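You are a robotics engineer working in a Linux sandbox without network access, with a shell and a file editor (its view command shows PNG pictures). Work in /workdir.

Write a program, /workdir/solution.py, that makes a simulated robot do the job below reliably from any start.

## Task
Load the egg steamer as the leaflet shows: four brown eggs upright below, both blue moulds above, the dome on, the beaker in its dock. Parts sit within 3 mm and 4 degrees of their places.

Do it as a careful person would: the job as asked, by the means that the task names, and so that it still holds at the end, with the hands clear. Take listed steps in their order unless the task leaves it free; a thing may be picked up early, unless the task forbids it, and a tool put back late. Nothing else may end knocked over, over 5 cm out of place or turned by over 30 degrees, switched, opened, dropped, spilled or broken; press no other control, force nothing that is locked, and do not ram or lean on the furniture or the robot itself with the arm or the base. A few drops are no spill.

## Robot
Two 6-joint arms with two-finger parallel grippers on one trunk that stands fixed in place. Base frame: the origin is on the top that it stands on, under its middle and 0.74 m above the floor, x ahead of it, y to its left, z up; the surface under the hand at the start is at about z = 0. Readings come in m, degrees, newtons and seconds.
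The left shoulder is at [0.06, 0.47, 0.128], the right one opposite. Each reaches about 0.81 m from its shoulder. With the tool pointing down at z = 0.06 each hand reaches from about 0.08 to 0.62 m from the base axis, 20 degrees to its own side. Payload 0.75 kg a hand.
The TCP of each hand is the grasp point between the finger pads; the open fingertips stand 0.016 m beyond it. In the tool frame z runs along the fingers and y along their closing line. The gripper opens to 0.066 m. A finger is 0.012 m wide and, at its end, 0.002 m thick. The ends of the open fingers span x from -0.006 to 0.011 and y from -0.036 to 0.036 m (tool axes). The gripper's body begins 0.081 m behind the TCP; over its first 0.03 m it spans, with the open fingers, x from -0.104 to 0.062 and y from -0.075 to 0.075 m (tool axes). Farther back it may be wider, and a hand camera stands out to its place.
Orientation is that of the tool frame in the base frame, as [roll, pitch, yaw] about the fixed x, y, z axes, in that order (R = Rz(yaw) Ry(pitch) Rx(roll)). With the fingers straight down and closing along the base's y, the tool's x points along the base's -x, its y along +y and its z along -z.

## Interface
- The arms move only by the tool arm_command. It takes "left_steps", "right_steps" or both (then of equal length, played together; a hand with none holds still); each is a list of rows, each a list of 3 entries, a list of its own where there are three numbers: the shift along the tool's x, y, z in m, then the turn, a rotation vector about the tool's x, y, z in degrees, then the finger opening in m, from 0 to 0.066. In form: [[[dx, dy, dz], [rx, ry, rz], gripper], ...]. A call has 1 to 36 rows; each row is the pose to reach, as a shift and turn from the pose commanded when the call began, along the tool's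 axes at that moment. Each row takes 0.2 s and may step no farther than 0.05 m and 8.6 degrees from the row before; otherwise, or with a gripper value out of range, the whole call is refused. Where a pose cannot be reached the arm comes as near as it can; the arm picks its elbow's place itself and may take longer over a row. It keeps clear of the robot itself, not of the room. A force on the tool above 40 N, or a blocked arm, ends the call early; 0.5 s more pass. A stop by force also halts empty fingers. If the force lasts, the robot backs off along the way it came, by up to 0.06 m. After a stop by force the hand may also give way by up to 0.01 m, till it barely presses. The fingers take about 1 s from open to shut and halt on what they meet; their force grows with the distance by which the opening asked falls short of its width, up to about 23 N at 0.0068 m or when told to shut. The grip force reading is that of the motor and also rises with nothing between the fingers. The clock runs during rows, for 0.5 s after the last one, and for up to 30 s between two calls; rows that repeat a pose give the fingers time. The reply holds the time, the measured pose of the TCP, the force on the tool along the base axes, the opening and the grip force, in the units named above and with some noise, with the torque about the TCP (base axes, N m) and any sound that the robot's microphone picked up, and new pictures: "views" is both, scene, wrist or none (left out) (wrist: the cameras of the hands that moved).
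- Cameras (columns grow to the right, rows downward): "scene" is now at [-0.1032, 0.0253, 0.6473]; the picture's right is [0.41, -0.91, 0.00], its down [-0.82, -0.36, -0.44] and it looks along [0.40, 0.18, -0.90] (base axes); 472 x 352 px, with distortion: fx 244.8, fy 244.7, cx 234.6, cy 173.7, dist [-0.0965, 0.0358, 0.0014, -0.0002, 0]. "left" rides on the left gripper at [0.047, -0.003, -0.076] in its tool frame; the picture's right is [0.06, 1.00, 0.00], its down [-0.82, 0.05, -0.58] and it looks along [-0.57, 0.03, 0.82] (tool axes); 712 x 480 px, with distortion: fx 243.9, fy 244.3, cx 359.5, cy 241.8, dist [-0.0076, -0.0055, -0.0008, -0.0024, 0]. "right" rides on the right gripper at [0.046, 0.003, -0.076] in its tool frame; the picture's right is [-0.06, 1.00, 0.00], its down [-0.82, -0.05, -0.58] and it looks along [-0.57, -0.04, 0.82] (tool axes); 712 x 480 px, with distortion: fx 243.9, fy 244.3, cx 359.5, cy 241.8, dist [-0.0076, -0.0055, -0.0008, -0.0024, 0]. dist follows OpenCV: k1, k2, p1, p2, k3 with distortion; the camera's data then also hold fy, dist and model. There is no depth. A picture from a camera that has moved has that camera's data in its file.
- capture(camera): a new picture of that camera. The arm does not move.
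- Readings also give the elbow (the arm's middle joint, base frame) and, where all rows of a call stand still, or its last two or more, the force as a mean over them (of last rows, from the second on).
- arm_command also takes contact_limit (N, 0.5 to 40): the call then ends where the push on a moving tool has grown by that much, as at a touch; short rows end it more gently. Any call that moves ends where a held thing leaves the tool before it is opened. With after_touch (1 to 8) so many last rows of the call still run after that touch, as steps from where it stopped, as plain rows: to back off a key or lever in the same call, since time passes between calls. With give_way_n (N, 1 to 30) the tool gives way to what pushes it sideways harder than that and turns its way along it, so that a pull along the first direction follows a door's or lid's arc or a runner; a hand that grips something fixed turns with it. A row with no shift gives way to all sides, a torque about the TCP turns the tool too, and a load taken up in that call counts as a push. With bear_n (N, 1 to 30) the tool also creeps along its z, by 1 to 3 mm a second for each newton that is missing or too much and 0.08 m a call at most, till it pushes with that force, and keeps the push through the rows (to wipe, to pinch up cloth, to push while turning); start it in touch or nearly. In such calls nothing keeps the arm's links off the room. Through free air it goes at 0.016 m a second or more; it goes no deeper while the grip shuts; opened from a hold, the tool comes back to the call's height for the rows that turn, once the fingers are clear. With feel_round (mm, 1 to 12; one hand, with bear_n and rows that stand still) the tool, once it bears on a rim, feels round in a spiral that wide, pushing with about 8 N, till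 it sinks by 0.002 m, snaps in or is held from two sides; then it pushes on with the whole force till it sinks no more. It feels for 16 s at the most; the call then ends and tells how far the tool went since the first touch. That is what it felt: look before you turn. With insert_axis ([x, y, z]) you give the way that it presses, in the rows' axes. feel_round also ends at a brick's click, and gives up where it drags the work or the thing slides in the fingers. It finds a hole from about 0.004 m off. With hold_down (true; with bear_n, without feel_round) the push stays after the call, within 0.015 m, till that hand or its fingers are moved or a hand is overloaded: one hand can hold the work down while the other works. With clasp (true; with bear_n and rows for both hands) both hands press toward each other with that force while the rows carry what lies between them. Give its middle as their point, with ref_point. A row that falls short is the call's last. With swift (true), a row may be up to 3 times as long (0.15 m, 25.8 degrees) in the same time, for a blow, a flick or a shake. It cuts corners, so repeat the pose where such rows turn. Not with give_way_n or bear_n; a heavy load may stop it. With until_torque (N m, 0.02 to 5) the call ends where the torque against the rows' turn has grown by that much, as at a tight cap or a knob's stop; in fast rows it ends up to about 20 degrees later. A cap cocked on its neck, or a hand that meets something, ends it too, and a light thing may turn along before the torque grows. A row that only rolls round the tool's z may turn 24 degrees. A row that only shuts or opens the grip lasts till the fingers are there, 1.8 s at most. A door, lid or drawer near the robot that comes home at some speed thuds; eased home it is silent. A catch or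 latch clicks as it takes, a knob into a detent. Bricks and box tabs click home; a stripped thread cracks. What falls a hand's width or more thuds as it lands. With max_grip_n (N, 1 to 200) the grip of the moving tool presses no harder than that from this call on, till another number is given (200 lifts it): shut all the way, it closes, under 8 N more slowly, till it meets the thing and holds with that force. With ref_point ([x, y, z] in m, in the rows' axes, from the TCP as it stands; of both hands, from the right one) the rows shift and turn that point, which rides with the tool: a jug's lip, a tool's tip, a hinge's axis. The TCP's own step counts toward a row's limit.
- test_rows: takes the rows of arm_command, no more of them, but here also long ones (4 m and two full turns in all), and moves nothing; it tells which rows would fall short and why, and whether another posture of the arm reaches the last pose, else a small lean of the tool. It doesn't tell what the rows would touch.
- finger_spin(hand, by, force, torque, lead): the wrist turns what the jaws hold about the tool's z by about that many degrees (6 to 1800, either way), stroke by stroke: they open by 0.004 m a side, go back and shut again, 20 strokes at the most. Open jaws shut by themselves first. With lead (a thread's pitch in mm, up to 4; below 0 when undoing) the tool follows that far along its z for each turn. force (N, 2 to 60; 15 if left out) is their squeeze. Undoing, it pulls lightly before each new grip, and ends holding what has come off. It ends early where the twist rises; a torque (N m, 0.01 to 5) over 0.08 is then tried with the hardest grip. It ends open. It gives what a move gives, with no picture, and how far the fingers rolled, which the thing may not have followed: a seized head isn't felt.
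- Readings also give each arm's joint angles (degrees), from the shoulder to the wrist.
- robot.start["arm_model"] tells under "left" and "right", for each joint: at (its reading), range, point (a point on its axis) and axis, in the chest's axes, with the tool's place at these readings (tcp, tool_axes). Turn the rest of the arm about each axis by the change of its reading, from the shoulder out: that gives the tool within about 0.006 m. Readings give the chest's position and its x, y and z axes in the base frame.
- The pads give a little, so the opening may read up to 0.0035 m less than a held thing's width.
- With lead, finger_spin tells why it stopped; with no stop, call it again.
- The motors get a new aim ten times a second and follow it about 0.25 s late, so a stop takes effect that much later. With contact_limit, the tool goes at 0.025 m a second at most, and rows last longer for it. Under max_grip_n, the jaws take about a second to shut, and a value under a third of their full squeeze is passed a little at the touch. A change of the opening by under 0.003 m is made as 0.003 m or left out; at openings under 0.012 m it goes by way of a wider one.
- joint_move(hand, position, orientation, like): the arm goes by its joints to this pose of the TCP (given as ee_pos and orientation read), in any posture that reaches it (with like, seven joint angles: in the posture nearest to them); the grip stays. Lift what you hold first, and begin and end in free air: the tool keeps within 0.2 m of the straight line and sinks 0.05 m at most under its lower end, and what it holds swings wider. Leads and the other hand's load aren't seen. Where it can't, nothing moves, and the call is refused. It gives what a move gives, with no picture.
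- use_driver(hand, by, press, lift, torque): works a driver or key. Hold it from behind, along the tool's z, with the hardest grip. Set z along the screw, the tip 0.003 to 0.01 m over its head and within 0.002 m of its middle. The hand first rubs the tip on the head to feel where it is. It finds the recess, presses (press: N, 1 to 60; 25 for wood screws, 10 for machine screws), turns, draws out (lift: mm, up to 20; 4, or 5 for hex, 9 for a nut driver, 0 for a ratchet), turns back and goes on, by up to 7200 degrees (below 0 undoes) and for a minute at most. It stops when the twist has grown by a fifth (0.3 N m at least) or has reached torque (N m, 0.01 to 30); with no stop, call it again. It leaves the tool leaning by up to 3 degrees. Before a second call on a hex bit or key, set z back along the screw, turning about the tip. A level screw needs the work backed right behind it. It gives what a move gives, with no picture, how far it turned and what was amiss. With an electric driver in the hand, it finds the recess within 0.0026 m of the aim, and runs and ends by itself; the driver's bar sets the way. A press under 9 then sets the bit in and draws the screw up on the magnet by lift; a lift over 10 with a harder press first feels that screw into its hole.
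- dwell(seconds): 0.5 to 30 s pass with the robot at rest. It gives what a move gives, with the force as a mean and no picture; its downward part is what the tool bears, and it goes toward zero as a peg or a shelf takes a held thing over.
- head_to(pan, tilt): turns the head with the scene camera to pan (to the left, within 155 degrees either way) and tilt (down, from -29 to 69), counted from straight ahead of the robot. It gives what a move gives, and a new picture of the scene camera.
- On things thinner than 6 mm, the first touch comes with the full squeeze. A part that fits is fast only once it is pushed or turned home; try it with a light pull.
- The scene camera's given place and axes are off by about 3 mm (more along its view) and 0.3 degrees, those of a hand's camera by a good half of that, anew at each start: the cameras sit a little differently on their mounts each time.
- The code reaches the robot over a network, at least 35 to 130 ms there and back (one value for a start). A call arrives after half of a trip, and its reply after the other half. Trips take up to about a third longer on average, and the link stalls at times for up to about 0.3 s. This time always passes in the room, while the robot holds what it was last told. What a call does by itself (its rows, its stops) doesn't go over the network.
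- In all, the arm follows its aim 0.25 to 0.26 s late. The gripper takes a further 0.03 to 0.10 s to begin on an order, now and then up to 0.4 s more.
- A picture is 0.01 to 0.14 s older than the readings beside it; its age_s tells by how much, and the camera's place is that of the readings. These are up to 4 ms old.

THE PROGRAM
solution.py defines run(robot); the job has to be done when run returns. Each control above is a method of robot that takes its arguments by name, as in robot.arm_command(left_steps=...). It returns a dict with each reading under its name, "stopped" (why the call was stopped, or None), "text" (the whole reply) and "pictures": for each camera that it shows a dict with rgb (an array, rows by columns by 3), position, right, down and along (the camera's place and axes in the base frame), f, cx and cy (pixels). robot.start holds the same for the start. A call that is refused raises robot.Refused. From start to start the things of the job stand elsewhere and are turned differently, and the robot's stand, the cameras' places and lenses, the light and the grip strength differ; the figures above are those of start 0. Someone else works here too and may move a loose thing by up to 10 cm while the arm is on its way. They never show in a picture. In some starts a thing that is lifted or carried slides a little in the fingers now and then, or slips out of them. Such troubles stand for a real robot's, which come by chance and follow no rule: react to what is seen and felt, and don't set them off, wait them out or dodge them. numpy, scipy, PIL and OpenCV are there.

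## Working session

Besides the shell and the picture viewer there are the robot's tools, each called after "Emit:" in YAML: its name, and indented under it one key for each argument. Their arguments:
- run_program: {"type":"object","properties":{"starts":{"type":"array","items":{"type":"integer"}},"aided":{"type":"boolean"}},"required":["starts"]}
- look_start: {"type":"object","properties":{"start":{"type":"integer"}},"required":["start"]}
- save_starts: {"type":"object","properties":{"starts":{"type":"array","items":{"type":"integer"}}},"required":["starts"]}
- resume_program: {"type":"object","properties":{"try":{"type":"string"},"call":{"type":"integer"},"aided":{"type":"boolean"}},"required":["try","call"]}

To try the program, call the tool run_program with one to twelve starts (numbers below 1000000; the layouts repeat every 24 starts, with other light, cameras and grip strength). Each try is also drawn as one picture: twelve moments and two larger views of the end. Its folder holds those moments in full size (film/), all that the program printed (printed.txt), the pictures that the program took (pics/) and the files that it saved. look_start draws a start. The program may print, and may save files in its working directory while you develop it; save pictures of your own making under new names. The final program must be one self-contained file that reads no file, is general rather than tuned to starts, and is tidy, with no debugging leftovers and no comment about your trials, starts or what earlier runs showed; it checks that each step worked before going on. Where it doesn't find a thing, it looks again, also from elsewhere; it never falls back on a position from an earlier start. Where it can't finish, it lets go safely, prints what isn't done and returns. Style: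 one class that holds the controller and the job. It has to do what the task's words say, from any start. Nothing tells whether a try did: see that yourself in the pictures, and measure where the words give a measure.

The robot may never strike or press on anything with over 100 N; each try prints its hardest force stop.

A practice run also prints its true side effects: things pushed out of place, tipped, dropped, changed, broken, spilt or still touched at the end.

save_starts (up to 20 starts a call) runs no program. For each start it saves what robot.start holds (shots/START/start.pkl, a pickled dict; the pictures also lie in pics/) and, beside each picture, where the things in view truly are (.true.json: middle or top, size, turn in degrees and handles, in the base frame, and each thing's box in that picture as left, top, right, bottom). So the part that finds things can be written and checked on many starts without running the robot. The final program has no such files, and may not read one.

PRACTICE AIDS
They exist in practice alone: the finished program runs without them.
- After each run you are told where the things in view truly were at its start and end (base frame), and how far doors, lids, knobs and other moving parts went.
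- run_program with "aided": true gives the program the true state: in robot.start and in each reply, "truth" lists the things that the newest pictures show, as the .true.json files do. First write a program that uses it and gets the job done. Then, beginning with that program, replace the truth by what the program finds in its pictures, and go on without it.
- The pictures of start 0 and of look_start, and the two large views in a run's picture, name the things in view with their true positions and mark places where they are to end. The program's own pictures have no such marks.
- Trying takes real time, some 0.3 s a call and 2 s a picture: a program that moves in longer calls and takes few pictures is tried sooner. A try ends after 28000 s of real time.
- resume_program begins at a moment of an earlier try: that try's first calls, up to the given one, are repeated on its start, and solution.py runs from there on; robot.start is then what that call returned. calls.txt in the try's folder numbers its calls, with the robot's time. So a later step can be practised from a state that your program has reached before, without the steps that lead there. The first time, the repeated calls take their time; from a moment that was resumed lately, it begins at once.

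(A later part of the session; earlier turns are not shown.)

```bash
cd /workdir; sed -n 278,510p dev/src/p4_job.py
```

```text
            return None
        if slack is not None and (fit.match < GOOD_MATCH or fit.strain > 12):
            wider = self.fit(view, thing, slack)
            if (wider and wider.count >= (40 if thing.model.period else 20) and wider.strain < 18
                    and wider.match - fit.match > 0.08 + 0.008 * (wider.strain - fit.strain)):
                fit = wider
        if fit.match < least or fit.strain > 60:
            return False
        self.absorb(view, thing, fit)
        return True

    def settle_turn(self, view, thing):
        """From afar a thing's quarter turns look alike. Views from close by vote on them with the edges that match.

        Each turn is also fitted from where the best one was found. Only its dock tells the base's ends apart,
        so that needs a clearer vote.
        """
        pose, hints = thing.pose, []
        quarters = spin(np.arange(0, max(thing.model.period - DEG, DEG), np.pi / 2))
        votes = np.full(len(quarters), -np.inf)
        for index in 2 * list(range(len(quarters))):
            thing.pose = pose @ quarters[index]
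            fit = self.fit(view, thing, self.slack_of(thing), [hint @ quarters[index] for hint in hints])
            vote = fit.count * (fit.match - POOR_MATCH) if fit else 0.0
            if fit and vote > votes.max():
                hints = [fit.pose @ inverse(quarters[index])]
            votes[index] = max(votes[index], vote)
        votes += thing.votes
        best = votes.argmax() if votes.max() > votes[0] + 4 else 0
        thing.pose, thing.votes = pose, np.roll(votes, -best)
        thing.fresh = np.sum(votes > votes.max() - (40 if thing is self.base else 12)) > 1
        if best:
            self.assume(thing, pose @ quarters[best], self.slack_of(thing) / 2)

    def settle_stance(self, view, thing):
        """If a thing that can topple doesn't look as thought, see whether it stands or lies otherwise."""
        fit = self.fit(view, thing, self.slack_of(thing))
        if fit and fit.match < 0.7:
            options = self.stances(view, thing, self.footing(thing, middle_of(thing)), np.inf)
            match, pose = max(options, key=lambda option: option[0], default=(0, None))
            if match > fit.match + 0.12:
                self.assume(thing, pose, about_middle(thing, pose, spread(4, 8, 2, 4)))

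    def slack_of(self, thing):
        """How a thing may have shifted since it was last seen: in the fingers, or on what it stands on."""
        if thing.holder:
            return seen_from(thing.pose, np.diag(np.r_[4 * MM, 1 * MM, 5 * MM, 3 * DEG, 8 * DEG, 3 * DEG] ** 2))
        if thing.seat is not None:
            return about_middle(thing, thing.pose, spread(3, 3, 0.3, 0.3))
        return about_middle(thing, thing.pose, spread(8, 8, 0.1, 0.1) if on_table(thing.pose) else spread(3, 5, 7, 7))

    def study(self, arm, *subjects, strict=False):
        """Look with a hand's camera and measure the subjects and the large things near by. Tells how each subject did."""
        view = self.look(arm)
        eye = self.camera_pose(view)[:3, 3]
        for thing in self.things:
            if (thing.kind in LANDMARKS and not (thing.lost or thing.fresh) and length(self.place_of(thing)[:3, 3] - eye) < 0.35
                    and not any(thing is subject for subject in subjects)):
                self.measure(view, thing)
        for thing in subjects:
            if thing.fresh:
                self.settle_turn(view, thing)
            if thing.model.toppled and not thing.holder:
                self.settle_stance(view, thing)
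        return [self.measure(view, thing, self.slack_of(thing), self.strict_match(thing) if strict else POOR_MATCH)
                for thing in subjects]

    def strict_match(self, thing):
        """The match that a strict look asks for: less where parts cover each other, and after each miss."""
        if thing.seat is not None or self.riders(thing):
            return POOR_MATCH
        return max(POOR_MATCH, GOOD_MATCH - 0.06 * (len(thing.misses) + bool(thing.model.period)))

    def vacant(self, spots, thing, room=0.008):
        """Whether these spots on the table have so much room from all other things."""
        free = block_distances(MAST[:1], spots[:, None])[:, 0] > room - 0.008
        for other in self.things:
            if other is not thing and not other.lost and not other.holder:
                if (other.kind, thing.kind) != ("holder", "egg") or not thing.lost:
                    upright = frame(middle_of(other), about(Z, heading(other.pose)))
                    free &= block_distances(other.model.blocks, moved(inverse(upright), spots)[:, None]).min(-1) > room
        return free

    def footing(self, thing, spot):
        """Where an upright thing's foot is at this spot: on the table or, for an egg, in the holder or the rack."""
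        for kind, reach, height in (("holder", HOLDER[X], 3), ("rack", TRAY[X], STEPS[2].seats[0, Z, 3] / MM)):
            for host in self.of_kind(kind) * (thing.kind == "egg"):
                if abs(moved(inverse(host.pose), spot[None])[0, :2]).max() < reach * MM:
                    return frame((*spot[:2], host.pose[Z, 3] + height * MM))
        return frame((*spot[:2], 0))

    def stances(self, view, thing, foot, enough):
        """Fit a thing upright on this foot and, unless that matches well enough, lying there. Gives matches and poses."""
        camera, lifted = self.camera_pose(view), foot[Z, 3] > MM
        upright = spread(5, 11 if thing.model.period else 0.3, *((0.5, 0.3) if on_table(foot) else (3, 4)))
        guesses = [(foot, upright, 1.0)] + [(raised(foot @ pose, 0.01 * lifted), spread(5, 15, 1 + 3 * lifted, 5), 0.9)
                                            for pose in thing.model.toppled if lifted or lean(pose) > 2 * TOPPLED]
        for pose, doubt, credit in guesses:
            fit = best_fit(view, thing.model, inverse(camera) @ pose, about_middle(thing, pose, doubt),
                           self.blockers(thing, pose, camera[:3, 3]), True)
            if fit and fit.count >= 20:
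                yield credit * fit.match, camera @ fit.pose
                if pose is foot and fit.match > enough:
                    break

    def looks_of(self, thing, eye):
        """A thing's shape, with the colours that it and the parts in it show to an eye."""
        parts = [(np.eye(4), thing)] + [(rider.on_base, rider) for rider in self.riders(thing)]
        patches, eye = [], moved(inverse(thing.pose), eye[None])[0]
        for pose, part in parts:
            blockers = [(inverse(place), other.model.blocks) for place, other in parts if other is not part]
            for colour, points, weight in part.model.patches:
                shown = unblocked(moved(pose, points), eye, blockers)
                if shown.any() and (weight > 0 or part is thing):
                    patches.append((colour, moved(pose, points[shown]), weight * shown.mean()))
        return Record(**{**vars(thing.model), "patches": patches})

    def candidates(self, view, thing):
        """Poses on the table or in its seat at which a view may show the thing, each with a score."""
        camera, enough = self.camera_pose(view), 0.7 if self.tries else 0.0
        spacing = 0.005 if thing.model.radius < 0.05 else 0.01
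        spots = grid(np.arange(-0.04, 0.68, spacing), np.arange(-0.36, 0.78, spacing), [0])
        if thing.kind == "leaflet":
            spots = spots[(spots[:, X] > 0.4) & (spots[:, Y] > -0.1)]
        looks, spots = self.looks_of(thing, camera[:3, 3]), spots[self.vacant(spots, thing)]
        roughs, near = colour_candidates(view, camera, looks, spots, 3), spots[length((spots - thing.pose[:3, 3])[:, :2]) < 0.12]
        if len(near):
            roughs += [thing.pose] + colour_candidates(view, camera, looks, near, 1)
        for rough in roughs:
            for match, pose in self.stances(view, thing, self.footing(thing, rough[:3, 3]) @ spin(heading(rough)), enough):
                spot = (pose @ thing.model.middle)[:3, 3]
                if self.vacant(spot[None], thing):
                    level = self.footing(thing, spot) @ spin(heading(pose))
                    score = match * colour_scores(view, camera, looks, np.stack([pose, level])).max()
                    yield score, pose if lean(pose) > TOPPLED else level
        for task in self.steps_left()[:1]:
            for seat in self.free_seats(task, thing).values() if task.kind == thing.kind and not self.base.lost else ():
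                for match, pose in self.stances(view, thing, seat, enough):
                    yield match * colour_scores(view, camera, looks, pose), pose

    def search(self, view, thing):
        """Look for a thing all over the table.

        Less is asked of a find near its last place, as parts may cover it, and after failed tries; more is asked
        where a close look has missed it.
        """
        def credit(pose):
            near = length((pose - thing.pose)[:2, 3]) < 0.12
            turned = thing.model.period and abs(wrapped(heading(pose) - heading(thing.pose), thing.model.period)) > 30 * DEG
            misses = sum(length(pose[:3, 3] - missed) < 0.01 for missed in thing.misses)
            return (1 + near * (0.2 if turned else 0.4)) * 0.75 ** misses

        finds = [(score * credit(pose), pose) for score, pose in self.candidates(view, thing)]
        score, pose = max(finds, key=lambda find: find[0], default=(0, None))
        if score > SOUGHT[thing.kind][1] * 0.88 ** min(self.tries, 5):
            thing.pose, thing.fresh, thing.votes = pose, True, 0
            self.assume(thing, pose, self.slack_of(thing) / 2)
            for rider in self.riders(thing):
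                self.assume(rider, pose @ rider.on_base, spread(5, 6, 1, 0.5))

    def note_overview(self, view):
        """Keep the scene camera's view, and see how far the table goes on the left, where a wall stands."""
        camera, sides = self.camera_pose(view), np.arange(self.table_edge, 0.9, 0.005)
        pixels = project(view, moved(inverse(camera), grid(sides, np.arange(0, 0.7, 0.01), [0])[:, [1, 0, 2]]))
        plain = (colour_maps(view, camera)["table"][cells(view, pixels)] > 0.3) & in_sight(view, pixels)
        known = np.cumprod(plain.reshape(len(sides), -1).mean(1) > 0.25).sum()
        self.overview, self.table_edge = view, sides[max(known - 1, 0)]

    def review(self, view):
        """Check the loose things against a view, and search it for those that are lost."""
        if view.arm is None:
            self.note_overview(view)
        loose = [thing for thing in self.things if not thing.holder and thing.seat is None]
        for thing in loose:
            if not thing.lost and thing.kind != "leaflet" and self.measure(view, thing) is False:
                self.lose(thing)
        for thing in loose:
            if thing.lost:
                self.search(view, thing)

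    def look_round(self, needed):
        """Review the table; while something is missing, again with the arms aside and then through the hands' cameras.

        What was sought in vain like this is only sought again when its kind is needed.
        """
        def lookouts():
            yield None
            for arm in self.arms:
                self.park(arm)
            yield None
            for arm in self.arms:
                spots = [(x, share * arm.links.shoulder[Y]) for x, share in ((0.3, 0.6), (0.17, 0.35), (0.15, 1.1), (0.42, 0.9))]
                for spot in [self.base.pose[:2, 3] + (0.02, 0)] * (not self.base.lost) + spots:
                    pose = frame((*spot, 0.24)) @ pointing(0)
                    if not arm.held and self.reachable(arm, pose) and self.attempt(self.travel, arm, pose):
                        yield arm
                self.park(arm)

        for arm in lookouts():
            self.review(self.look(arm))
            if not any(thing.lost and (thing.kind in needed or not thing.sought) for thing in self.things):
                return
        for thing in self.things:
            thing.sought = thing.lost

    def bare_spots(self, thing):
        """Upright poses, well apart, at which the last overview shows room to set a thing down."""
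        view, room = self.overview, thing.model.radius + 0.012
        camera = self.camera_pose(view)
        spots = grid(np.arange(0.06, 0.5, 0.01), np.arange(-0.15, 0.65, 0.01), [0])
        for other in self.arms:
            spots = spots[length(spots[:, :2] - other.links.shoulder[:2]) > 0.12 + room]
        spots = spots[self.vacant(spots, thing, room)]
        pixels = project(view, moved(inverse(camera) @ frame(spots), np.vstack([ring(disc(r / MM), 0) for r in (room / 2, room)]) * MM))
        plain = (colour_maps(view, camera)["table"][cells(view, pixels)] > 0.3) | ~in_sight(view, pixels)
        spots = spots[plain.mean(-1) > 0.9]
        ranks = sum(self.vacant(spots, thing, room + more).astype(float) for more in (0.01, 0.02, 0.03))
        chosen = []
        while len(spots) and ranks.max() >= 0:
            chosen.append(spots[ranks.argmax()])
            ranks[length(spots - chosen[-1]) < 0.06] = -1
        return list(frame(np.reshape(chosen, (-1, 3)), about(Z, heading(self.place_of(thing)))))

    # ------------------------------------------------------------------------ room to move

    def reachable(self, arm, poses):
        joints = joints_for(arm.links, poses)
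        span = length(poses[..., :3, 3] - arm.links.hand * poses[..., :3, Z] - arm.links.shoulder)
        within = (joints > arm.links.limits[:, 0] + 7 * DEG) & (joints < arm.links.limits[:, 1] - 7 * DEG)
        return within.all(-1) & (span < REACH + MM) & (joints[..., 4] > 14 * DEG) & (abs(joints[..., 3]) < 100 * DEG)

    def feasible(self, arm, path):
        return within_reach(arm.links, path, self.table_edge - 0.042)
```

```bash
cd /workdir; cat dev/devlog.py; cat dev/build.sh dev/hook.sh; cat tools/tr.sh tools/ed.py; cat /tmp/s30.py /tmp/s31.py
```

```text
# ======================================================================= DEV LOGGING (not in the final program)
import pickle, traceback, time
np.set_printoptions(precision=1, suppress=True, linewidth=200)
LOG, EVENTS = [], []
TRACE = None
U6 = np.repeat([MM, DEG], 3)


import os
DROP, STOP = {}, None   # HOOKS
SEED = int(os.getcwd().split('start')[-1]) if 'start' in os.getcwd() else 0


class Tap:
    def __init__(s, robot):
        s.robot, s.start, s.t, s.Refused = robot, robot.start, 0, robot.Refused
        s.keep('start', {}, robot.start)

    def keep(s, name, kw, r):
        s.t = r.get('t', s.t)
        LOG.append((name, kw, {**r, 'pictures': {c: {k: v for k, v in p.items() if k != 'rgb'} for c, p in r.get('pictures', {}).items()}}))

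    def __getattr__(s, name):
        def call(**kw):
            r = getattr(s.robot, name)(**kw)
            s.keep(name, kw, r)
            return r
        return call


class Dev(SteamerLoader):
    fits = []

    def say(s, *a):
        print(f'[{len(LOG) - 1} t{s.robot.t:.0f}]', *a, file=TRACE, flush=True)

    def truth(s, thing):
        ts = LOG[-1][2].get('truth') or []
        word = {'base': 'steamer base', 'egg': 'brown egg', 'holder': 'egg holder'}.get(thing.kind, thing.kind)
        c = moved(s.place_of(thing), np.array([(0, 0, thing.model.height / 2)]))[0]
        ts = [t for t in ts if word in t['name']]
        if not ts:
            return ''
        t = min(ts, key=lambda t: length(t['centre'] - c))
        return f"| true {np.array(t['centre']) * 1e3} tilt {t['tilt']} est-true {(c - t['centre']) * 1e3}"

    def fit(s, view, thing, *a, **k):
        f = super().fit(view, thing, *a, **k)
        s.fits.append(f)
        if f:
            f.joints = view.arm and view.joints
        return f

    def absorb(s, view, thing, fit):
        EVENTS.append(dict(ev='fit', call=len(LOG) - 1, arm=view.arm and view.arm.name, joints=view.arm and view.joints, kind=thing.kind, slot=thing.slot.start, held=bool(thing.holder),
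                           load=s.load(view.arm) if view.arm else 0, fit=fit, seat=thing.seat, guess=s.relation(view, thing)[0], place=s.place_of(thing), errors=s.errors.copy(),
                           others=[(o.kind, s.place_of(o)) for o in s.things if o is not thing and not o.lost], camera=s.camera_pose(view), gap=view.arm and view.arm.gap))
        super().absorb(view, thing, fit)

    def measure(s, view, thing, *a, **k):
        s.fits = []
        guess = s.relation(view, thing)[0]
        r = super().measure(view, thing, *a, **k)
        fs = [f for f in s.fits if f]
        EVENTS.append(dict(ev='measure', call=len(LOG) - 1, arm=view.arm and view.arm.name, kind=thing.kind, result=r, guess=guess, fits=fs, gap=view.arm and view.arm.gap,
                           others=[(o.kind, inverse(s.camera_pose(view)) @ s.place_of(o)) for o in s.things if o is not thing and not o.lost]))
        if fs and (view.arm or not r) or a and a[0] is not None:
            s.say('   see', view.arm.name[0] if view.arm else 'S', thing.kind + '*' * bool(thing.holder), r, *[f'n{f.count} m{f.match:.2f} s{f.strain:.0f}' for f in fs],
                  twist_of(inverse(guess) @ fs[-1].pose) / U6 if fs else '', s.truth(thing) if thing.kind != 'base' else '')
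        return r

    def candidates(s, view, thing, *a, **k):
        s.cands = list(super().candidates(view, thing, *a, **k))
        return s.cands

    def search(s, view, thing, *a, **k):
        super().search(view, thing, *a, **k)
        s.say('search', view.arm.name[0] if view.arm else 'S', thing.kind, not thing.lost, thing.pose[:3, 3] * 1e3, round(heading(thing.pose) / DEG), [round(float(x), 2) for x in sorted((x[0] for x in s.cands), reverse=True)[:3]])

    def misfit(s, thing, seat):
        r = super().misfit(thing, seat)
        d = twist_of(inverse(seat) @ s.place_of(thing) @ spin(-heading(inverse(seat) @ s.place_of(thing))))
        if r[0] < 0.03: s.say('MISFIT', thing.kind + '*' * bool(thing.holder), r / [MM, MM, DEG, DEG], d[:5] / U6[:5], s.truth(thing))
        return r

    def touch_down(s, arm, goal):
        r = super().touch_down(arm, goal)
        s.say('TOUCH', round(r / MM, 1))
        return r

    def attempt(s, action, *a):
        def traced(*a):
            try:
                action(*a)
            except Exception as e:
                s.say('TROUBLE', e)
                raise
        return super().attempt(traced, *a)

    def choose(s, task):
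        t = time.process_time()
        w = super().choose(task)
        s.say('CHOOSE', task.kind, w.arm.name, round(w.effort, 2), 'cpu', round(time.process_time() - t, 1))
        return w

    def follow(s, arm, path, *a, **k):
        before = arm.joints, arm.aim, arm.lag.copy()
        try:
            super().follow(arm, path, *a, **k)
        finally:
            T = s.tool_pose(arm)
            EVENTS.append(dict(ev='move', call=len(LOG) - 1, arm=arm.name, before=before, joints=arm.joints, aim=arm.aim, goal=path[-1], got=T, load=s.load(arm), a=a, k=k,
                               want=s.readings_for(arm, path[-1])))
            s.say('  move', arm.name[0], path[-1][:3, 3] * 1e3, 'miss', (T[:3, 3] - path[-1][:3, 3]) * 1e3, twist_of(T @ inverse(path[-1]))[3:] / DEG, 'F', LOG[-1][2].get(arm.name + '_force'))

    def set_fingers(s, arm, *a, **k):
        super().set_fingers(arm, *a, **k)
        s.say('  fingers', a, 'gap', arm.gap, LOG[-1][2][arm.name + '_finger_force'])

    def approach(s, way):
        arm, thing = way.arm, way.thing
        grasp = super().approach(way)
        T = thing.pose @ grasp
        s.say('TAKE', arm.name, thing.kind, thing.pose[:3, 3] * 1e3, 'joints', joints_for(arm.links, T) / DEG, 'lean', round(180 - lean(T) / DEG))
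        return grasp

    def lead_in(s, arm, entry):
        r = super().lead_in(arm, entry)
        s.say('LEAD', r, s.truth(arm.held))
        return r

    def insert(s, arm, task, placing):
        super().insert(arm, task, placing)
        thing, host, hold = arm.held, s.host_of(task), GRIPS[task.kind]
        rg = np.random.default_rng(SEED)
        for k in range(DROP.get('re' + task.kind, 0)):
            seat = host.pose @ task.seats[0]
            turn = heading(inverse(seat) @ s.place_of(thing))
            turn -= wrapped(turn, np.pi)
            s.glide(arm, raised(seat @ spin(turn), task.entry + 0.012) @ inverse(thing.pose))
            s.check_hold(arm, host)
            err = np.r_[rg.uniform(-1.2, 1.2, 2), rg.uniform(-.5, .5), 0, 0, rg.uniform(-.4, .4)] * U6
            seat = host.pose @ task.seats[0] @ spin(turn) @ pose_of(err)
            s.lead_in(arm, raised(seat, task.entry))
            F = np.array(arm.force)
            short = s.touch_down(arm, raised(seat, -hold.press) @ inverse(thing.pose))
            s.check_hold(arm, host)
            s.say('RETRY', task.kind, err[[0, 1, 2, 5]] / U6[[0, 1, 2, 5]], 'F', F, 'short', round(short / MM, 1), s.misfit(thing, host.pose @ task.seats[0]) / [MM, MM, DEG, DEG], 'base', s.base.pose[:2, 3] * 1e3)
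        if DROP.get('re' + task.kind):
            s.glide(arm, raised(s.tool_pose(arm), 0.02))
            super().insert(arm, task, placing)

    def put_in(s, arm, task, placing):
        index = placing.goal
        s.say('PUT', arm.name, arm.held.kind, index.seat, index.drop, round(index.slant / DEG), 'effort', round(placing.effort, 2), 'joints', joints_for(arm.links, placing.tool) / DEG)
        return super().put_in(arm, task, placing)

    def steps_left(s):
        left = [t for t in super().steps_left() if t.kind not in DROP.get('skip', ())]
        return [] if left and left[0].kind == STOP else left

    def settle_turn(s, view, thing):
        h = heading(thing.pose)
        super().settle_turn(view, thing)
        if thing.model.period: s.say('VOTE', thing.kind, round(h / DEG), '->', round(heading(thing.pose) / DEG), np.round(thing.votes), thing.fresh)

    def settle_stance(s, view, thing):
        P = thing.pose
        super().settle_stance(view, thing)
        if thing.pose is not P:
            s.say('STANCE TAKE', thing.kind, round(lean(P) / DEG), '->', round(lean(thing.pose) / DEG), round(np.arctan2(thing.pose[1, 2], thing.pose[0, 2]) / DEG), s.truth(thing))

    def deliver(s, arm, task):
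        thing = arm.held
        if DROP.get(thing.kind) and not getattr(thing, 'dropped', 0):
            DROP[thing.kind] -= 1
            thing.dropped = 1
            rg = np.random.default_rng(SEED * 10 + DROP[thing.kind])
            spots = [p for p in s.bare_spots(thing) if p[0, 3] < 0.33] + [thing.taken_from]
            for i in rg.permutation(len(spots)):
                a = rg.uniform(0, 7)
                tilt = pose_of([0, 0, 0, 0.4 * np.cos(a), 0.4 * np.sin(a), 0]) if thing.model.toppled else pose_of([0, 0, 0, 0.15 * np.cos(a), 0.15 * np.sin(a), 0])
                pl = s.best_placing(arm, goal_at(raised(spots[i], 0.02 if thing.model.toppled and thing.kind != 'mould' else 0.04) @ tilt), True)
                if pl.effort < 3:
                    s.travel(arm, pl.tool)
                    s.set_fingers(arm, GRIPS[thing.kind].width + 0.02)
                    s.robot.dwell(seconds=1)
                    s.rise(arm, 0.05)
                    raise RuntimeError('DEV drop')
        super().deliver(arm, task)

    def set_down(s, arm, spots):
        s.say('SETDOWN', arm.name, arm.held.kind, len(spots))
        return super().set_down(arm, spots)


def run(robot):
    global TRACE
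    TRACE = open('trace.txt', 'w')
    job = Dev(Tap(robot))
    t0 = time.process_time()
    try:
        job.run()
    except Exception:
        print(traceback.format_exc())
    for arm in job.arms:
        job.say(arm.name, 'errors', np.round(job.errors[arm.slot][:6] / DEG, 2).tolist(), np.round(job.errors[arm.slot][6:12] / DEG, 2).tolist(), job.errors[arm.slot][12:18] / U6, np.round(arm.lag / DEG, 2).tolist())
    print('cpu', time.process_time() - t0, 'calls', len(LOG), 'pictures', sum(n == 'capture' for n, _, _ in LOG))
    pickle.dump((LOG, EVENTS), open('log.pkl', 'wb'))
#!/bin/sh
# dev/sol.py = clean program; solution.py = with dev logging unless "final"
cd /workdir; cat dev/src/p*.py > dev/sol.py
if [ "$1" = final ]; then cp dev/sol.py solution.py; else cat dev/sol.py dev/devlog.py > solution.py; fi
#!/bin/sh
# hook.sh "{'egg':2}" "'tier'"
cd /workdir; dev/build.sh; sed -i "s/^DROP, STOP = .*# HOOKS/DROP, STOP = $1, ${2:-None}/" solution.py; grep -n "^DROP, STOP" solution.py
#!/bin/sh
# tr.sh RUN [from [to]] : compact trace; env ALL=1 shows all
f=$(ls -d /workdir/runs/$1*)/trace.txt
awk -v a=${2:-0} -v b=${3:-99999} -v all=${ALL:-0} '{n=substr($1,2)+0} n>=a&&n<=b { if(all==2 || (all==1 && !/  move/) || /TAKE|PUT|TOUCH|MISFIT|TROUBLE|SETDOWN|False|fingers \(0,/ ) print }' $f | sed 's/  */ /g; s/\[ /[/g; s/ \]/]/g' | cut -c1-${C:-170}
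def sub(f,a,b,n=1):
    f={'1':'p1_geometry','2':'p2_shapes','3':'p3_vision','4':'p4_job','5':'p5_job'}.get(str(f),f)
    f=f if '/' in f else f'/workdir/dev/src/{f}.py'
    s=open(f).read(); assert s.count(a)>=1,(f,a); assert n==0 or s.count(a)==1,('many',f,a); open(f,'w').write(s.replace(a,b))
DEV='/workdir/dev/devlog.py'
import sys; sys.path.insert(0,'/workdir/tools')
from rp import *
import glob,os,re,collections
rows=[]
for run in [os.path.basename(d) for p in sys.argv[1:] for d in sorted(glob.glob(f'/workdir/runs/{p}*'))]:
    L=open(f'/workdir/runs/{run}/trace.txt').read().split('\n');cur=None
    for l in L:
        m=re.search(r'see \w egg(\*?) True.*tilt (\d+)',l)
        if 'TAKE' in l and 'STANCE' not in l:
            cur=None
            if ' egg ' in l:
                z=float(re.search(r'egg \[(.*?)\]',l)[1].split()[2]);cur=dict(run=run[1:3]+'/'+run[9:],src='T' if z<1.5 else 'H' if z<6 else 'R',lean=int(l.split()[-1]),before=last,held=[],after=[],call=int(l[1:].split()[0]));rows.append(cur)
        elif m:
            last=int(m[2])
            if cur: cur['held' if m[1] else 'after'].append(last)
        elif cur and 'MISFIT egg ' in l:
            cur['est']=float(re.search(r'egg \[(.*?)\]',l)[1].split()[2]);cur['true']=int(re.search(r'tilt (\d+)',l)[1]);cur=None
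rows=[r for r in rows if 'est' in r and len(r['held'])>=3 and r['before']<20]
for src in 'THR':
    R=[r for r in rows if r['src']==src];print(src,len(R))
    for name,f in dict(before=lambda r:r['before'],lifted=lambda r:r['held'][0],hover=lambda r:r['held'][1],touch=lambda r:r['held'][-1],final=lambda r:r['true']).items():
        print('   ',name.ljust(7),np.bincount([min(f(r),7) for r in R],minlength=8))
for t in range(7): print('true',t,'est',np.sort([r['est'] for r in rows if r['true']==t])[::-1][:14], 'n',sum(r['true']==t for r in rows))
for r in rows:
    if r['true']>=3: print(r)
import sys; sys.path.insert(0,'/workdir/tools')
from rp import *
import glob,os,re,pickle
rows=[]
for run in [os.path.basename(d) for p in sys.argv[1:] for d in sorted(glob.glob(f'/workdir/runs/{p}*'))]:
    R=load(run);F=[e for e in R.EV if e['ev']=='fit' and e['kind']=='egg'];MV=[e for e in R.EV if e['ev']=='move']
    for a,b in zip(F,F[1:]):
        if b['held'] and not a['held'] and a['arm'] and a['slot']==b['slot'] and a['place'][2,3]<.0015 and lean(a['place'])<.1:
            mv=[m for m in MV if a['call']<m['call']<b['call']]
            close=mv[-2]['got'];lift=mv[-1]['got']
            P=a['camera']@a['fit'].pose;g=np.array([[0,0,.03]])
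            y0=moved(inverse(close)@P,g)[0];H=inverse(lift)@b['camera']@b['fit'].pose;y1=moved(H,g)[0]
            # vision-only tilt: undo the prior
            f=b['fit'];A=f.slopes.T@f.slopes+np.diag(1/np.r_[.05,.05,.05,.3,.3,.01]**2);Hv=H@pose_of(np.linalg.solve(A,f.slopes.T@f.pulls))
            ax=lift[:3,:3]@Hv[:3,2];ty=ax@lift[:3,1]/DEG;tx=ax@np.cross(lift[:3,1],(0,0,1))/DEG
            t=[t for t in R.LOG[b['call']][2]['truth'] if 'brown' in t['name']];t=min(t,key=lambda t:length(t['centre']-lift[:3,3]))
            rows.append((int(run[9:]),y0[1]*1e3,y1[1]*1e3,(y1-y0)[1]*1e3,(y1-y0)[0]*1e3,ty,tx,t['tilt'],180-lean(close)/DEG,(mv[-2]['got']-mv[-2]['goal'])[:3,3]@close[:3,1]*1e3))
r=np.array(rows);pickle.dump(r,open('/tmp/s31.pk','wb'))
print('start y_before y_held dy dx vis_ty vis_tx true lean servo_miss_y')
print(r[np.argsort(r[:,3])][::2].round(1))
print('sd',r.std(0).round(2),'mean',r.mean(0).round(2))
print('corr |dy| true',np.corrcoef(abs(r[:,3]),r[:,7])[0,1],'|y0|',np.corrcoef(abs(r[:,1]),r[:,7])[0,1],'|vis|',np.corrcoef(abs(r[:,5]),r[:,7])[0,1],'dy vis',np.corrcoef(r[:,3],r[:,5])[0,1],np.polyfit(r[:,3],r[:,5],1))
```

```bash
cd /workdir; cat dev/src/p1_geometry.py; sed -n 270,279p dev/src/p4_job.py
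```

```text
"""Load the egg steamer in the leaflet's order: pan, rack, eggs, tier, moulds, dome, beaker.

Things are found by their colours and measured by fitting their outlines to the pictures. One Kalman
filter takes all these fits and keeps the places of the things together with the errors of the arms'
readings and of the cameras' mounts. Grasps and paths are chosen for reach and clearance. Every
part is looked at before it is taken, while it is held and after it is put in.

Lengths are in metres and angles in radians, except in the tables of shapes (millimetres).
A pose is a 4 x 4 matrix; a twist is a shift followed by a rotation vector.
"""
import itertools
from types import SimpleNamespace as Record

import cv2
import numpy as np
from scipy.spatial.transform import Rotation

MM = 0.001
DEG = np.pi / 180
X, Y, Z = range(3)


# ---------------------------------------------------------------------------- geometry

def about(axis, angle):
    """Rotation matrices about a coordinate axis."""
    angle = np.asarray(angle, float)
    i, j = (axis + 1) % 3, (axis + 2) % 3
    rotation = np.zeros(angle.shape + (3, 3))
    rotation[..., axis, axis] = 1
    rotation[..., i, i] = rotation[..., j, j] = np.cos(angle)
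    rotation[..., j, i] = np.sin(angle)
    rotation[..., i, j] = -np.sin(angle)
    return rotation


def frame(position=(0, 0, 0), rotation=np.eye(3)):
    position = np.asarray(position, float)
    pose = np.zeros(np.broadcast_shapes(position.shape[:-1], rotation.shape[:-2]) + (4, 4))
    pose[..., :3, :3] = rotation
    pose[..., :3, 3] = position
    pose[..., 3, 3] = 1
    return pose


def spin(angle):
    return frame(rotation=about(Z, angle))


def raised(pose, height):
    return frame((0, 0, height)) @ pose


def upward(pose, height):
    """Poses on the way straight up."""
    return frame(np.linspace(0, 1, 2 + int(height / 0.012))[:, None] * (0, 0, height)) @ pose


def arc(start, goal, turn, bulges):
    """Poses from one to another that turn by so much about the upright and bulge sideways, early and late."""
    rest = twist_of(inverse(spin(turn) @ start) @ goal) * [0, 0, 0, 1, 1, 1]
    line = (goal - start)[:3, 3]
    count = max((length(line) + np.abs(bulges).sum()) / 0.015, abs(turn) / (6 * DEG), length(rest) / (6 * DEG))
    shares = np.linspace(0, 1, 2 + int(count))[:, None]
    aside = 4 * shares * (1 - shares) * ((1 - shares) * bulges[0] + shares * bulges[1])
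    poses = spin(turn * shares[:, 0]) @ start @ pose_of(shares * rest)
    poses[:, :3, 3] = start[:3, 3] + shares * line + aside * unit(np.cross((0, 0, 1), line))
    return poses


def inverse(pose):
    back = np.swapaxes(pose[..., :3, :3], -1, -2)
    return frame(-(back @ pose[..., :3, 3:])[..., 0], back)


def moved(pose, points):
    """Points (n x 3) taken through one pose or through each of many."""
    return points @ np.swapaxes(pose[..., :3, :3], -1, -2) + pose[..., None, :3, 3]


def pose_of(twist):
    twist = np.asarray(twist, float)
    return frame(twist[..., :3], Rotation.from_rotvec(twist[..., 3:]).as_matrix())


def twist_of(pose):
    return np.concatenate([pose[..., :3, 3], Rotation.from_matrix(pose[..., :3, :3]).as_rotvec()], -1)


def heading(pose):
    return np.arctan2(pose[..., Y, X], pose[..., X, X])


def lean(pose):
    return np.arccos(np.clip(pose[..., Z, Z], -1, 1))


def wrapped(angle, period=2 * np.pi):
    return (angle + period / 2) % period - period / 2


def length(vectors):
    return np.sqrt(np.einsum("...i,...i->...", vectors, vectors))


def unit(vectors):
    return vectors / (length(vectors)[..., None] + 1e-12)


def grid(*axes):
    return np.stack(np.meshgrid(*axes, indexing="ij"), -1).reshape(-1, len(axes)).astype(float)


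def adjoint(pose):
    """Takes twists from a pose's own frame to the frame that the pose is given in."""
    rotation = pose[:3, :3]
    return np.block([[rotation, np.cross(pose[:3, 3], rotation.T).T], [np.zeros((3, 3)), rotation]])


def seen_from(pose, covariance):
    """The covariance of a twist, taken into the frame of this pose."""
    change = adjoint(inverse(pose))
    return change @ covariance @ change.T


def spread(shift, turn, rise=None, tilt=None):
    """Covariance of a twist from standard deviations in millimetres and degrees."""
    rise = shift if rise is None else rise
    tilt = turn if tilt is None else tilt
    return np.diag(np.r_[shift * MM, shift * MM, rise * MM, tilt * DEG, tilt * DEG, turn * DEG] ** 2)


# ---------------------------------------------------------------------------- arm kinematics

JOINTS = [0, 1, 3, 4, 5, 6]
LINK_MASSES = (0.8, 1.1, 1.1)
REACH = 0.588


def links_of(model, chest):
    """Link sizes and joint ranges from the robot's own description of an arm."""
    points = np.array(model["point"])[JOINTS] + chest
    waist = np.arctan2(-model["axis"][1][X], model["axis"][1][Y])
    upper = (about(Z, waist) @ about(Y, model["at"][1] * DEG)).T @ (points[2] - points[1])
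    return Record(shoulder=points[1], upper=upper * [1, 0, 1], fore=length(points[4] - points[2]),
                  hand=length(np.array(model["tcp"]) + chest - points[4]),
                  limits=np.array(model["range"])[JOINTS] * DEG)


def chain(links, joints):
    """The tool's pose, the upper arm's crook, the elbow, the wrist and the joints' axes at these joint angles."""
    rotations = [np.eye(3)]
    axes = (Z, Y, Y, Z, Y, Z)
    for index, axis in enumerate(axes):
        rotations.append(rotations[-1] @ about(axis, joints[..., index]))
    elbow = links.shoulder + rotations[2] @ links.upper
    wrist = elbow + links.fore * rotations[3][..., Z]
    return Record(tool=frame(wrist + links.hand * rotations[6][..., Z], rotations[6]), elbow=elbow, wrist=wrist,
                  crook=links.shoulder + links.upper[Z] * rotations[2][..., Z],
                  axes=[rotation[..., axis] for rotation, axis in zip(rotations[1:], axes)])


def joints_for(links, tool):
    """Joint angles, elbow up, that give these tool poses."""
    wrist = tool[..., :3, 3] - links.hand * tool[..., :3, Z] - links.shoulder
    upper, span = length(links.upper), length(wrist)
    bend = np.arccos(np.clip((span ** 2 - upper ** 2 - links.fore ** 2) / (2 * upper * links.fore), -1, 1))
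    slope = (np.arctan2(length(wrist[..., :2]), wrist[..., Z])
             - np.arctan2(links.fore * np.sin(bend), upper + links.fore * np.cos(bend)))
    crook = np.arctan2(links.upper[X], links.upper[Z])
    waist = np.arctan2(wrist[..., Y], wrist[..., X])
    rest = np.swapaxes(about(Z, waist) @ about(Y, slope + bend), -1, -2) @ tool[..., :3, :3]
    return np.stack([waist, slope - crook, bend + crook, np.arctan2(rest[..., Y, Z], rest[..., X, Z]), lean(rest),
                     np.arctan2(rest[..., Z, Y], -rest[..., Z, X])], -1)


def within_reach(links, path, left_limit):
    """The path, drawn in where the wrist wouldn't reach, and pushed out where the crook would lean beyond the limit."""
    wrist = path[:, :3, 3] - links.hand * path[:, :3, Z] - links.shoulder
    level, outward = length(wrist[:, :2]), unit(wrist * [1, 1, 0])
    leaning = (left_limit - links.shoulder[Y]) / links.upper[Z] / np.maximum(-outward[:, Y], 0.01)
    elbow = about(Y, -np.arcsin(np.minimum(leaning, 0.9))) @ links.upper
    nearest = elbow[:, X] + np.sqrt(np.maximum(links.fore ** 2 - (wrist - elbow)[:, Z] ** 2, 0))
    farthest = np.sqrt(np.maximum(REACH ** 2 - wrist[:, Z] ** 2, 0))
    return frame(outward * (np.clip(level, nearest, farthest) - level)[:, None]) @ path


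def pointing(yaw, pitch=0.0):
    """A hand pointing down; yaw turns its front from the base's x, pitch swings its fingers to the front."""
    return frame(rotation=about(Z, yaw) @ about(Y, np.pi - np.asarray(pitch)))


def weight_torques(links, joints, load=0.0):
    """Torque (N m) that the arm's weight and a load (kg) at the TCP put on each joint."""
    arm = chain(links, joints)
    tcp = arm.tool[..., :3, 3]
    weights = [(1, LINK_MASSES[0], links.shoulder + 0.66 * (arm.elbow - links.shoulder)),
               (2, LINK_MASSES[1], (arm.elbow + arm.wrist) / 2),
               (5, LINK_MASSES[2], arm.wrist + 0.4 * (tcp - arm.wrist)), (5, load, tcp)]
    pivots = [links.shoulder, links.shoulder, arm.elbow, arm.wrist, arm.wrist, arm.wrist]
    torques = []
    for index, (axis, pivot) in enumerate(zip(arm.axes, pivots)):
        moment = sum(9.81 * mass * (centre - pivot) for last, mass, centre in weights if last >= index)
        torques.append(axis[..., Y] * moment[..., X] - axis[..., X] * moment[..., Y])
    return np.stack(torques, -1)


                other.pose = pose @ pose_of(change[other.slot])
        kept = np.eye(len(self.doubt)) - gain @ slopes
        self.doubt = kept @ self.doubt @ kept.T + gain @ noise @ gain.T

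    def measure(self, view, thing, slack=None, least=POOR_MATCH):
        """True if the thing shows where it was expected or within the slack, False if not, None if it is hidden."""
        fit = self.fit(view, thing)
        if fit is None or fit.count < 20:
            return None
        if slack is not None and (fit.match < GOOD_MATCH or fit.strain > 12):
```

```bash
cd /workdir; cat dev/src/p3_vision.py; python /tmp/s31.py 033 | tail -25
```

```text
# ---------------------------------------------------------------------------- vision

EDGE_WAYS = 8
NUDGE = 1e-5
NUDGES = pose_of(np.vstack([np.zeros(6), NUDGE * np.eye(6)]))


def camera_as_read(picture):
    axes = np.array([picture["right"], picture["down"], picture["along"]]).T
    return frame(picture["position"], Rotation.from_matrix(axes).as_matrix())


def view_of(picture):
    """A picture's lens and pixels. The maps made from it are added when they are first needed."""
    smooth = cv2.GaussianBlur(picture["rgb"].astype(np.float32), (0, 0), 0.6)
    grain = float(np.median(length(smooth[::4, 1::4] - smooth[::4, :-1:4][:, :smooth[:, 1::4].shape[1]])))
    return Record(focal=np.array([picture["f"], picture["fy"]]), centre=np.array([picture["cx"], picture["cy"]]),
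                  distortion=picture["dist"], smooth=smooth, faintest=max(1.6, 1.5 * grain),
                  masked=np.zeros(smooth.shape[:2], np.uint8), edge_map=None, colour_maps=None)


def project(view, points):
    """Pixels of points given in the camera's frame."""
    flat = points[..., :2] / np.maximum(points[..., 2:], 0.004)
    k1, k2, p1, p2, k3 = view.distortion
    bent = flat * np.minimum(1, 1.8 / (length(flat)[..., None] + 1e-9))
    x, y = bent[..., X], bent[..., Y]
    r2 = x * x + y * y
    gain = 1 + r2 * (k1 + r2 * (k2 + r2 * k3))
    skew = np.stack([2 * p1 * x * y + p2 * (r2 + 2 * x * x), p1 * (r2 + 2 * y * y) + 2 * p2 * x * y], -1)
    return (flat * gain[..., None] + skew) * view.focal + view.centre


def cells(view, pixels):
    rows, columns = view.masked.shape
    return (np.clip(pixels[..., 1] + 0.5, 0, rows - 1).astype(int),
            np.clip(pixels[..., 0] + 0.5, 0, columns - 1).astype(int))


def in_sight(view, pixels):
    inside = ((pixels > 3) & (pixels < np.array(view.masked.shape[::-1]) - 4)).all(-1)
    return inside & (view.masked[cells(view, pixels)] == 0)


def mask_bodies(view, bodies, border):
    """Leave out of the view what these convex bodies (points in the camera's frame) cover."""
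    for points in bodies:
        if (points[:, Z] > 0.01).any():
            hull = cv2.convexHull(np.clip(project(view, points), -5000, 5000).astype(np.int32))
            cv2.fillConvexPoly(view.masked, hull, 1)
            cv2.polylines(view.masked, [hull], True, 1, 2 * border)


def silhouette(points, eye):
    """Evenly spaced points round a convex body as the eye sees it, and the way the outline runs at each."""
    sight = unit(points.mean(0) - eye)
    across = unit(np.cross(sight, (0.6, 0.8, 0.01)))
    rays = points - eye
    flat = rays @ np.c_[across, np.cross(across, sight)] / np.maximum(rays @ sight, 0.004)[:, None]
    hull = cv2.convexHull(flat.astype(np.float32), returnPoints=False)[:, 0]
    corners, flat = points[np.r_[hull, hull[0]]], flat[np.r_[hull, hull[0]]]
    run = np.r_[0, np.cumsum(length(np.diff(flat, axis=0)))] * length(points.mean(0) - eye)
    marks = np.linspace(0, run[-1], max(40, int(run[-1] / (4 * MM))), endpoint=False)
    behind, here, ahead = (np.stack([np.interp((marks + step) % run[-1], run, axis) for axis in corners.T], -1)
                           for step in (-1.5 * MM, 0, 1.5 * MM))
    return here, unit(ahead - behind)


def unblocked(points, eye, blockers):
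    """Blockers are (pose of this thing in their frame, their solids)."""
    free = np.ones(len(points), bool)
    for into, solids in blockers:
        free &= ~hidden_by(solids, moved(into, points), moved(into, eye[None])[0], 0.8 * MM)
    return free


def visible_edges(view, model, pose, blockers):
    """Points on the edges that show of a thing at this pose in the camera's frame, their ways and tints."""
    eye = inverse(pose)[:3, 3]
    drawing = model.far if length(eye) / view.focal[0] > 1.7 * MM and unit(eye)[Z] > 0.5 else model.near
    rims = drawing.rims
    facing = (unit(eye - rims[:, :3]) * rims[:, 3:6]).sum(1)
    rims = rims[(facing >= rims[:, 9]) & (facing <= rims[:, 10]) & (eye[Z] > rims[:, Z])]
    rims = rims[~hidden_by(model.solids, rims[:, :3], eye, -0.5 * MM)]
    rows = [np.c_[rims[:, :3], np.cross((0, 0, 1), rims[:, 3:6]), rims[:, 6:9]]]
    for points, tint in drawing.bodies:
        points, ways = silhouette(points, eye)
        rows.append(np.c_[points, ways, np.tile(tint, (len(points), 1))])
    rows = np.vstack(rows)
    rows = rows[in_sight(view, project(view, moved(pose, rows[:, :3])))]
    rows = rows[unblocked(rows[:, :3], eye, blockers)]
    return rows[:, :3], rows[:, 3:6], rows[:, 6:]


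def edge_normals(view, pose, points, ways):
    """Pixels of edge points, their outward normals, and how a twist of the thing moves them along these."""
    pixels = project(view, moved(pose @ NUDGES, points))
    along = unit(project(view, moved(pose, points + NUDGE * ways)) - pixels[0])
    normals = np.c_[-along[:, 1], along[:, 0]]
    return pixels[0], normals, ((pixels[1:] - pixels[0]) * normals).sum(-1).T / NUDGE


def edge_offsets(view, pixels, normals, tints, reach):
    """How far along each normal a fitting edge lies, in pixels, and whether there is one."""
    steps = np.arange(-reach - 1, reach + 1.01, 0.5)
    line = pixels[:, None] + steps[:, None] * normals[:, None]
    along = np.c_[-normals[:, 1], normals[:, 0]][:, None]
    lanes = [cv2.remap(view.smooth, (line + side * along).astype(np.float32), None, cv2.INTER_CUBIC,
                       borderMode=cv2.BORDER_REPLICATE) for side in (-1.5, 0, 1.5)]
    mean = sum(lanes) / 3
    change = mean[:, 2:] - mean[:, :-2]
    strength = length(change)
    slant = length(lanes[2] - lanes[0])[:, 1:-1] / 3
    fitting = ((change * tints[:, None]).sum(-1) >= -0.1 * strength) & (strength > view.faintest) & (slant < 0.45 * strength)
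    before, here, after = strength[:, :-2], strength[:, 1:-1], strength[:, 2:]
    score = ((here >= after) & (here > before) & fitting[:, 1:-1]) * np.sqrt(here) * np.exp(-(steps[2:-2] / reach) ** 2)
    best = np.arange(len(pixels)), score.argmax(1)
    peak = 0.25 * (before[best] - after[best]) / np.minimum(before[best] + after[best] - 2 * here[best], -1e-6)
    return steps[2:-2][best[1]] + np.clip(peak, -0.5, 0.5), score[best] > 0


def fit_edges(view, model, pose, guess, doubt, blockers, reaches=(3, 2, 1.5, 1.5)):
    """Draw a thing's pose in the camera's frame onto the picture's edges, held near the guess by its doubt.

    The picture's evidence comes back as: slopes @ (twist from the fitted pose) = pulls, with unit noise.
    """
    stiffness = np.linalg.inv(doubt)
    for reach in reaches:
        points, ways, tints = visible_edges(view, model, pose, blockers)
        if len(points) < 12:
            return None
        pixels, normals, slopes = edge_normals(view, pose, points, ways)
        offsets, found = edge_offsets(view, pixels, normals, tints, reach)
        astray = twist_of(inverse(guess) @ pose)
        trust = found * min(1, 30 / len(points)) / 0.25 ** 2
        step = np.zeros(6)
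        for tolerance in np.array([0.8, 0.5, 0.3, 0.25]) * reach:
            weights = trust / (1 + ((offsets - slopes @ step) / tolerance) ** 2)
            step = np.linalg.solve(slopes.T * weights @ slopes + stiffness,
                                   slopes.T * weights @ offsets - stiffness @ astray)
        pose = pose @ pose_of(step)
    misses = offsets - slopes @ step
    evidence = np.linalg.qr(np.sqrt(weights)[:, None] * np.c_[slopes, misses], mode="r")[:6]
    astray += step
    return Record(pose=pose, slopes=evidence[:, :6], pulls=evidence[:, 6], count=len(points),
                  match=float(np.mean(found * np.exp(-(misses / 0.7) ** 2))), strain=astray @ stiffness @ astray)


def fit_bias(view, model, pose):
    """Blur and small faults of a shape bias a fit by a share of a pixel, which matters most for its depth."""
    sight = inverse(pose @ model.middle)[:3, 3]
    blur = np.hypot(0.3 * length(sight) / view.focal[0], 0.2 * MM)
    bias = spread(blur / MM, np.hypot(blur / model.radius / DEG, 0.1))
    bias[:3, :3] += np.outer(sight, sight) * (1.6 * blur / model.radius) ** 2
    bias[3:5, 3:5] *= 3
    across = unit(np.cross(sight, (0, 0, 1)))
    bias[3:, 3:] += np.outer(across, across) * model.nod ** 2
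    return seen_from(inverse(model.middle), bias)


def edge_map(view):
    """For each of a few ways that an edge can run, every pixel's distance from the nearest such edge."""
    if view.edge_map is None:
        soft = cv2.GaussianBlur(view.smooth, (0, 0), 0.8)
        slopes = np.stack([cv2.Sobel(soft, -1, 1, 0), cv2.Sobel(soft, -1, 0, 1)])
        strongest = (slopes ** 2).sum(0).argmax(-1)
        dx, dy = np.take_along_axis(slopes, strongest[None, ..., None], -1)[..., 0]
        edges = cv2.Canny((4 * dx).astype(np.int16), (4 * dy).astype(np.int16), 18 * view.faintest, 32 * view.faintest,
                          L2gradient=True) > 0
        rows, columns = np.nonzero(edges & (view.masked == 0))
        ways = np.arctan2(dy[rows, columns], dx[rows, columns])
        view.edge_map = np.empty((EDGE_WAYS, *edges.shape), np.float32)
        for index in range(EDGE_WAYS):
            alike = abs(wrapped(ways - index * np.pi / EDGE_WAYS, np.pi)) < 20 * DEG
            blank = np.ones(edges.shape, np.uint8)
            blank[rows[alike], columns[alike]] = 0
            view.edge_map[index] = cv2.distanceTransform(blank, cv2.DIST_L2, 3)
    return view.edge_map


def likely_poses(view, model, guess, doubt, blockers, count=4):
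    """A few poses within the doubt about the guess at which the thing's edges lie near the picture's."""
    points, ways, _ = visible_edges(view, model, guess, blockers)
    if len(points) < 12:
        return []
    random = np.random.default_rng(0)
    chosen = random.permutation(len(points))[:110]
    points = points[chosen]
    normals = edge_normals(view, guess, points, ways[chosen])[1]
    layers = np.round(np.arctan2(normals[:, 1], normals[:, 0]) / np.pi * EDGE_WAYS).astype(int) % EDGE_WAYS
    root = np.linalg.cholesky(doubt).T

    def rate(draws, tolerance):
        pixels = project(view, moved(guess @ pose_of(draws @ root), points))
        near = 1 / (1 + (edge_map(view)[(layers, *cells(view, pixels))] / tolerance) ** 2)
        return np.where(in_sight(view, pixels), near, 0.3).mean(-1) - 0.003 * (draws ** 2).sum(-1), pixels

    def distinct_best(scores, pixels, number, apart):
        best = []
        while len(best) < number and scores.max() > -1:
            best.append(scores.argmax())
            scores = np.where(length(pixels[:, ::10] - pixels[best[-1], ::10]).mean(-1) < apart, -1, scores)
        return best

    draws = 1.2 * random.standard_normal((2000, 6))
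    scores, pixels = rate(draws, 3.0)
    sway = max(length(pixels - pixels.mean(0)).mean(), 2.0)
    draws = draws[distinct_best(scores, pixels, 10, 3.0)]
    for size, tolerance in zip(np.geomspace(0.5, min(0.2, 1.5 / sway), 5), (3.0, 2.5, 2.0, 1.5, 1.2)):
        trials = draws[:, None] + size * np.vstack([np.zeros(6), random.standard_normal((49, 6))])
        scores = rate(trials.reshape(-1, 6), tolerance)[0].reshape(len(draws), -1)
        draws = trials[np.arange(len(draws)), scores.argmax(1)]
    return list(guess @ pose_of(draws[distinct_best(*rate(draws, 1.2), count, 1.5)] @ root))


def best_fit(view, model, guess, doubt, blockers, wide, hints=()):
    """The best fit from the guess itself, from the hints and, in a wide search, from other likely poses."""
    starts = [guess, *hints] + (likely_poses(view, model, guess, doubt, blockers) if wide else [])
    fits = [fit_edges(view, model, start, guess, doubt, blockers) for start in starts]
    fits = [fit for fit in fits if fit]
    most = max((fit.count for fit in fits), default=0)
    return max(fits, key=lambda fit: fit.match * (fit.count / most) ** 0.3 - 0.003 * fit.strain, default=None)


def colour_maps(view, camera):
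    """How well each pixel goes with each named colour. The table's own colour is the measure."""
    if view.colour_maps is None:
        logs = np.log(view.smooth + 8)
        tones = np.stack([logs[..., 0] - logs[..., 1], logs[..., 2] - logs[..., 1], logs[..., 1]], -1)
        pixels = project(view, moved(inverse(camera), grid(np.arange(0.03, 0.52, 0.01), np.arange(-0.3, 0.7, 0.01), [0])))
        table = tones[cells(view, pixels[in_sight(view, pixels)])]
        if len(table) < 20:
            table = tones[::8, ::8].reshape(-1, 3)
        table = table[table[:, 1] - table[:, 0] >= np.median(table[:, 1] - table[:, 0])]
        tones -= np.median(table[table[:, 2] >= np.percentile(table[:, 2], 30)], 0)
        likeness = {name: 1 / (1 + (((tones[..., None, :] - np.float32(mean)) / np.float32(width)) ** 2).sum(-1).min(-1) / 8) ** 3
                    for name, (mean, width) in COLOURS.items()}
        view.colour_maps = {name: 1.2 * like / (like + sum(likeness[rival] for rival in RIVALS.get(name, ["table"])) + 0.2)
                            for name, like in likeness.items()}
    return view.colour_maps


def colour_scores(view, camera, model, poses):
    """How well the colours go with the thing at each of these poses in the base frame; 1 at best."""
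    maps = colour_maps(view, camera)
    total = 0
    for colour, points, weight in model.patches:
        pixels = project(view, moved(inverse(camera) @ poses, points))
        total = total + weight * np.where(in_sight(view, pixels), maps[colour][cells(view, pixels)], 0.2).mean(-1)
    return total / sum(weight for _, _, weight in model.patches if weight > 0)


def colour_candidates(view, camera, model, spots, count):
    """Upright poses at a few of these spots (n x 3) where the colours suggest the thing, each in all quarter turns."""
    colour, points, _ = model.patches[0]
    pixels = project(view, moved(inverse(camera) @ frame(spots), points[::2]))
    promise = (colour_maps(view, camera)[colour][cells(view, pixels)] * in_sight(view, pixels)).mean(-1)
    spots = spots[promise > 0.5 * promise.max()]
    turns = np.arange(0, model.period, 12 * DEG) if model.period else [0.0]
    quarters = np.arange(0, model.period - DEG, np.pi / 2) if model.period else [0.0]
    candidates = []
    if len(spots):
        scores = np.stack([colour_scores(view, camera, model, frame(spots, about(Z, turn))) for turn in turns], -1)
        while len(candidates) < count * len(quarters) and scores.max() > 0.1:
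            spot, turn = np.unravel_index(scores.argmax(), scores.shape)
            candidates += [frame(spots[spot], about(Z, turns[turn] + quarter)) for quarter in quarters]
            scores[length(spots - spots[spot]) < max(0.025, 0.4 * model.radius)] = 0
    return candidates


start y_before y_held dy dx vis_ty vis_tx true lean servo_miss_y
[[41.   0.5 -1.  -1.6  0.2 -0.5  3.1  1.   0.1 -0.3]
 [48.   0.7 -0.1 -0.8  0.1 -1.1  0.5  1.   0.1 -0.7]
 [53.   0.4 -0.2 -0.6  0.2  0.6  3.7  2.   0.2 -0.4]
 [38.   0.9  0.4 -0.6 -0.4  0.9  1.5  1.   0.2 -0.7]
 [48.   0.2 -0.3 -0.5 -0.7  1.1  1.4  0.   0.1 -0.2]
 [51.   0.1 -0.3 -0.4 -1.   2.4  2.1  2.   0.3 -0. ]
 [50.   0.7  0.5 -0.2 -0.8 -0.7  1.6  0.  12.  -0.6]
 [48.   0.3  0.3  0.1 -2.2  1.3  4.9  0.  11.8 -0.1]
 [52.  -0.5 -0.4  0.1 -1.7 -0.3  3.3  1.   0.3  0.6]
 [51.  -0.2 -0.   0.2 -0.   0.7  1.6  2.   0.3  0.4]
 [53.  -0.8 -0.5  0.3 -0.6  1.1  1.5  2.   0.3  0.9]
 [52.  -0.1  0.2  0.4 -0.6  0.1  3.1  0.   0.2  0.1]
 [51.  -0.6 -0.1  0.4 -0.6 -0.1  0.8  0.   0.1  0.6]
 [54.   0.   0.6  0.5  0.   1.8  0.9  2.   0.1  0.1]
 [35.  -0.5  0.1  0.6  0.8 -0.3 -0.2  0.   0.2  0.5]
 [49.  -0.2  0.6  0.7 -0.9  0.9  1.2  1.   0.1  0.3]
 [46.  -0.5  0.6  1.1  0.7  0.8  2.3  1.  24.1  0.4]
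 [38.  -0.8  0.5  1.3  0.6  0.7  2.5  2.   0.2  0.6]]
sd [5.99 0.54 0.47 0.66 0.97 1.06 1.14 0.84 8.61 0.49] mean [46.57 -0.08  0.02  0.09 -0.38  0.42  1.83  0.91  4.59  0.13]
corr |dy| true 0.2691740647479918 |y0| -0.07216773762679102 |vis| 0.6101621133250668 dy vis 0.40897087576119373 [0.66 0.36]
```

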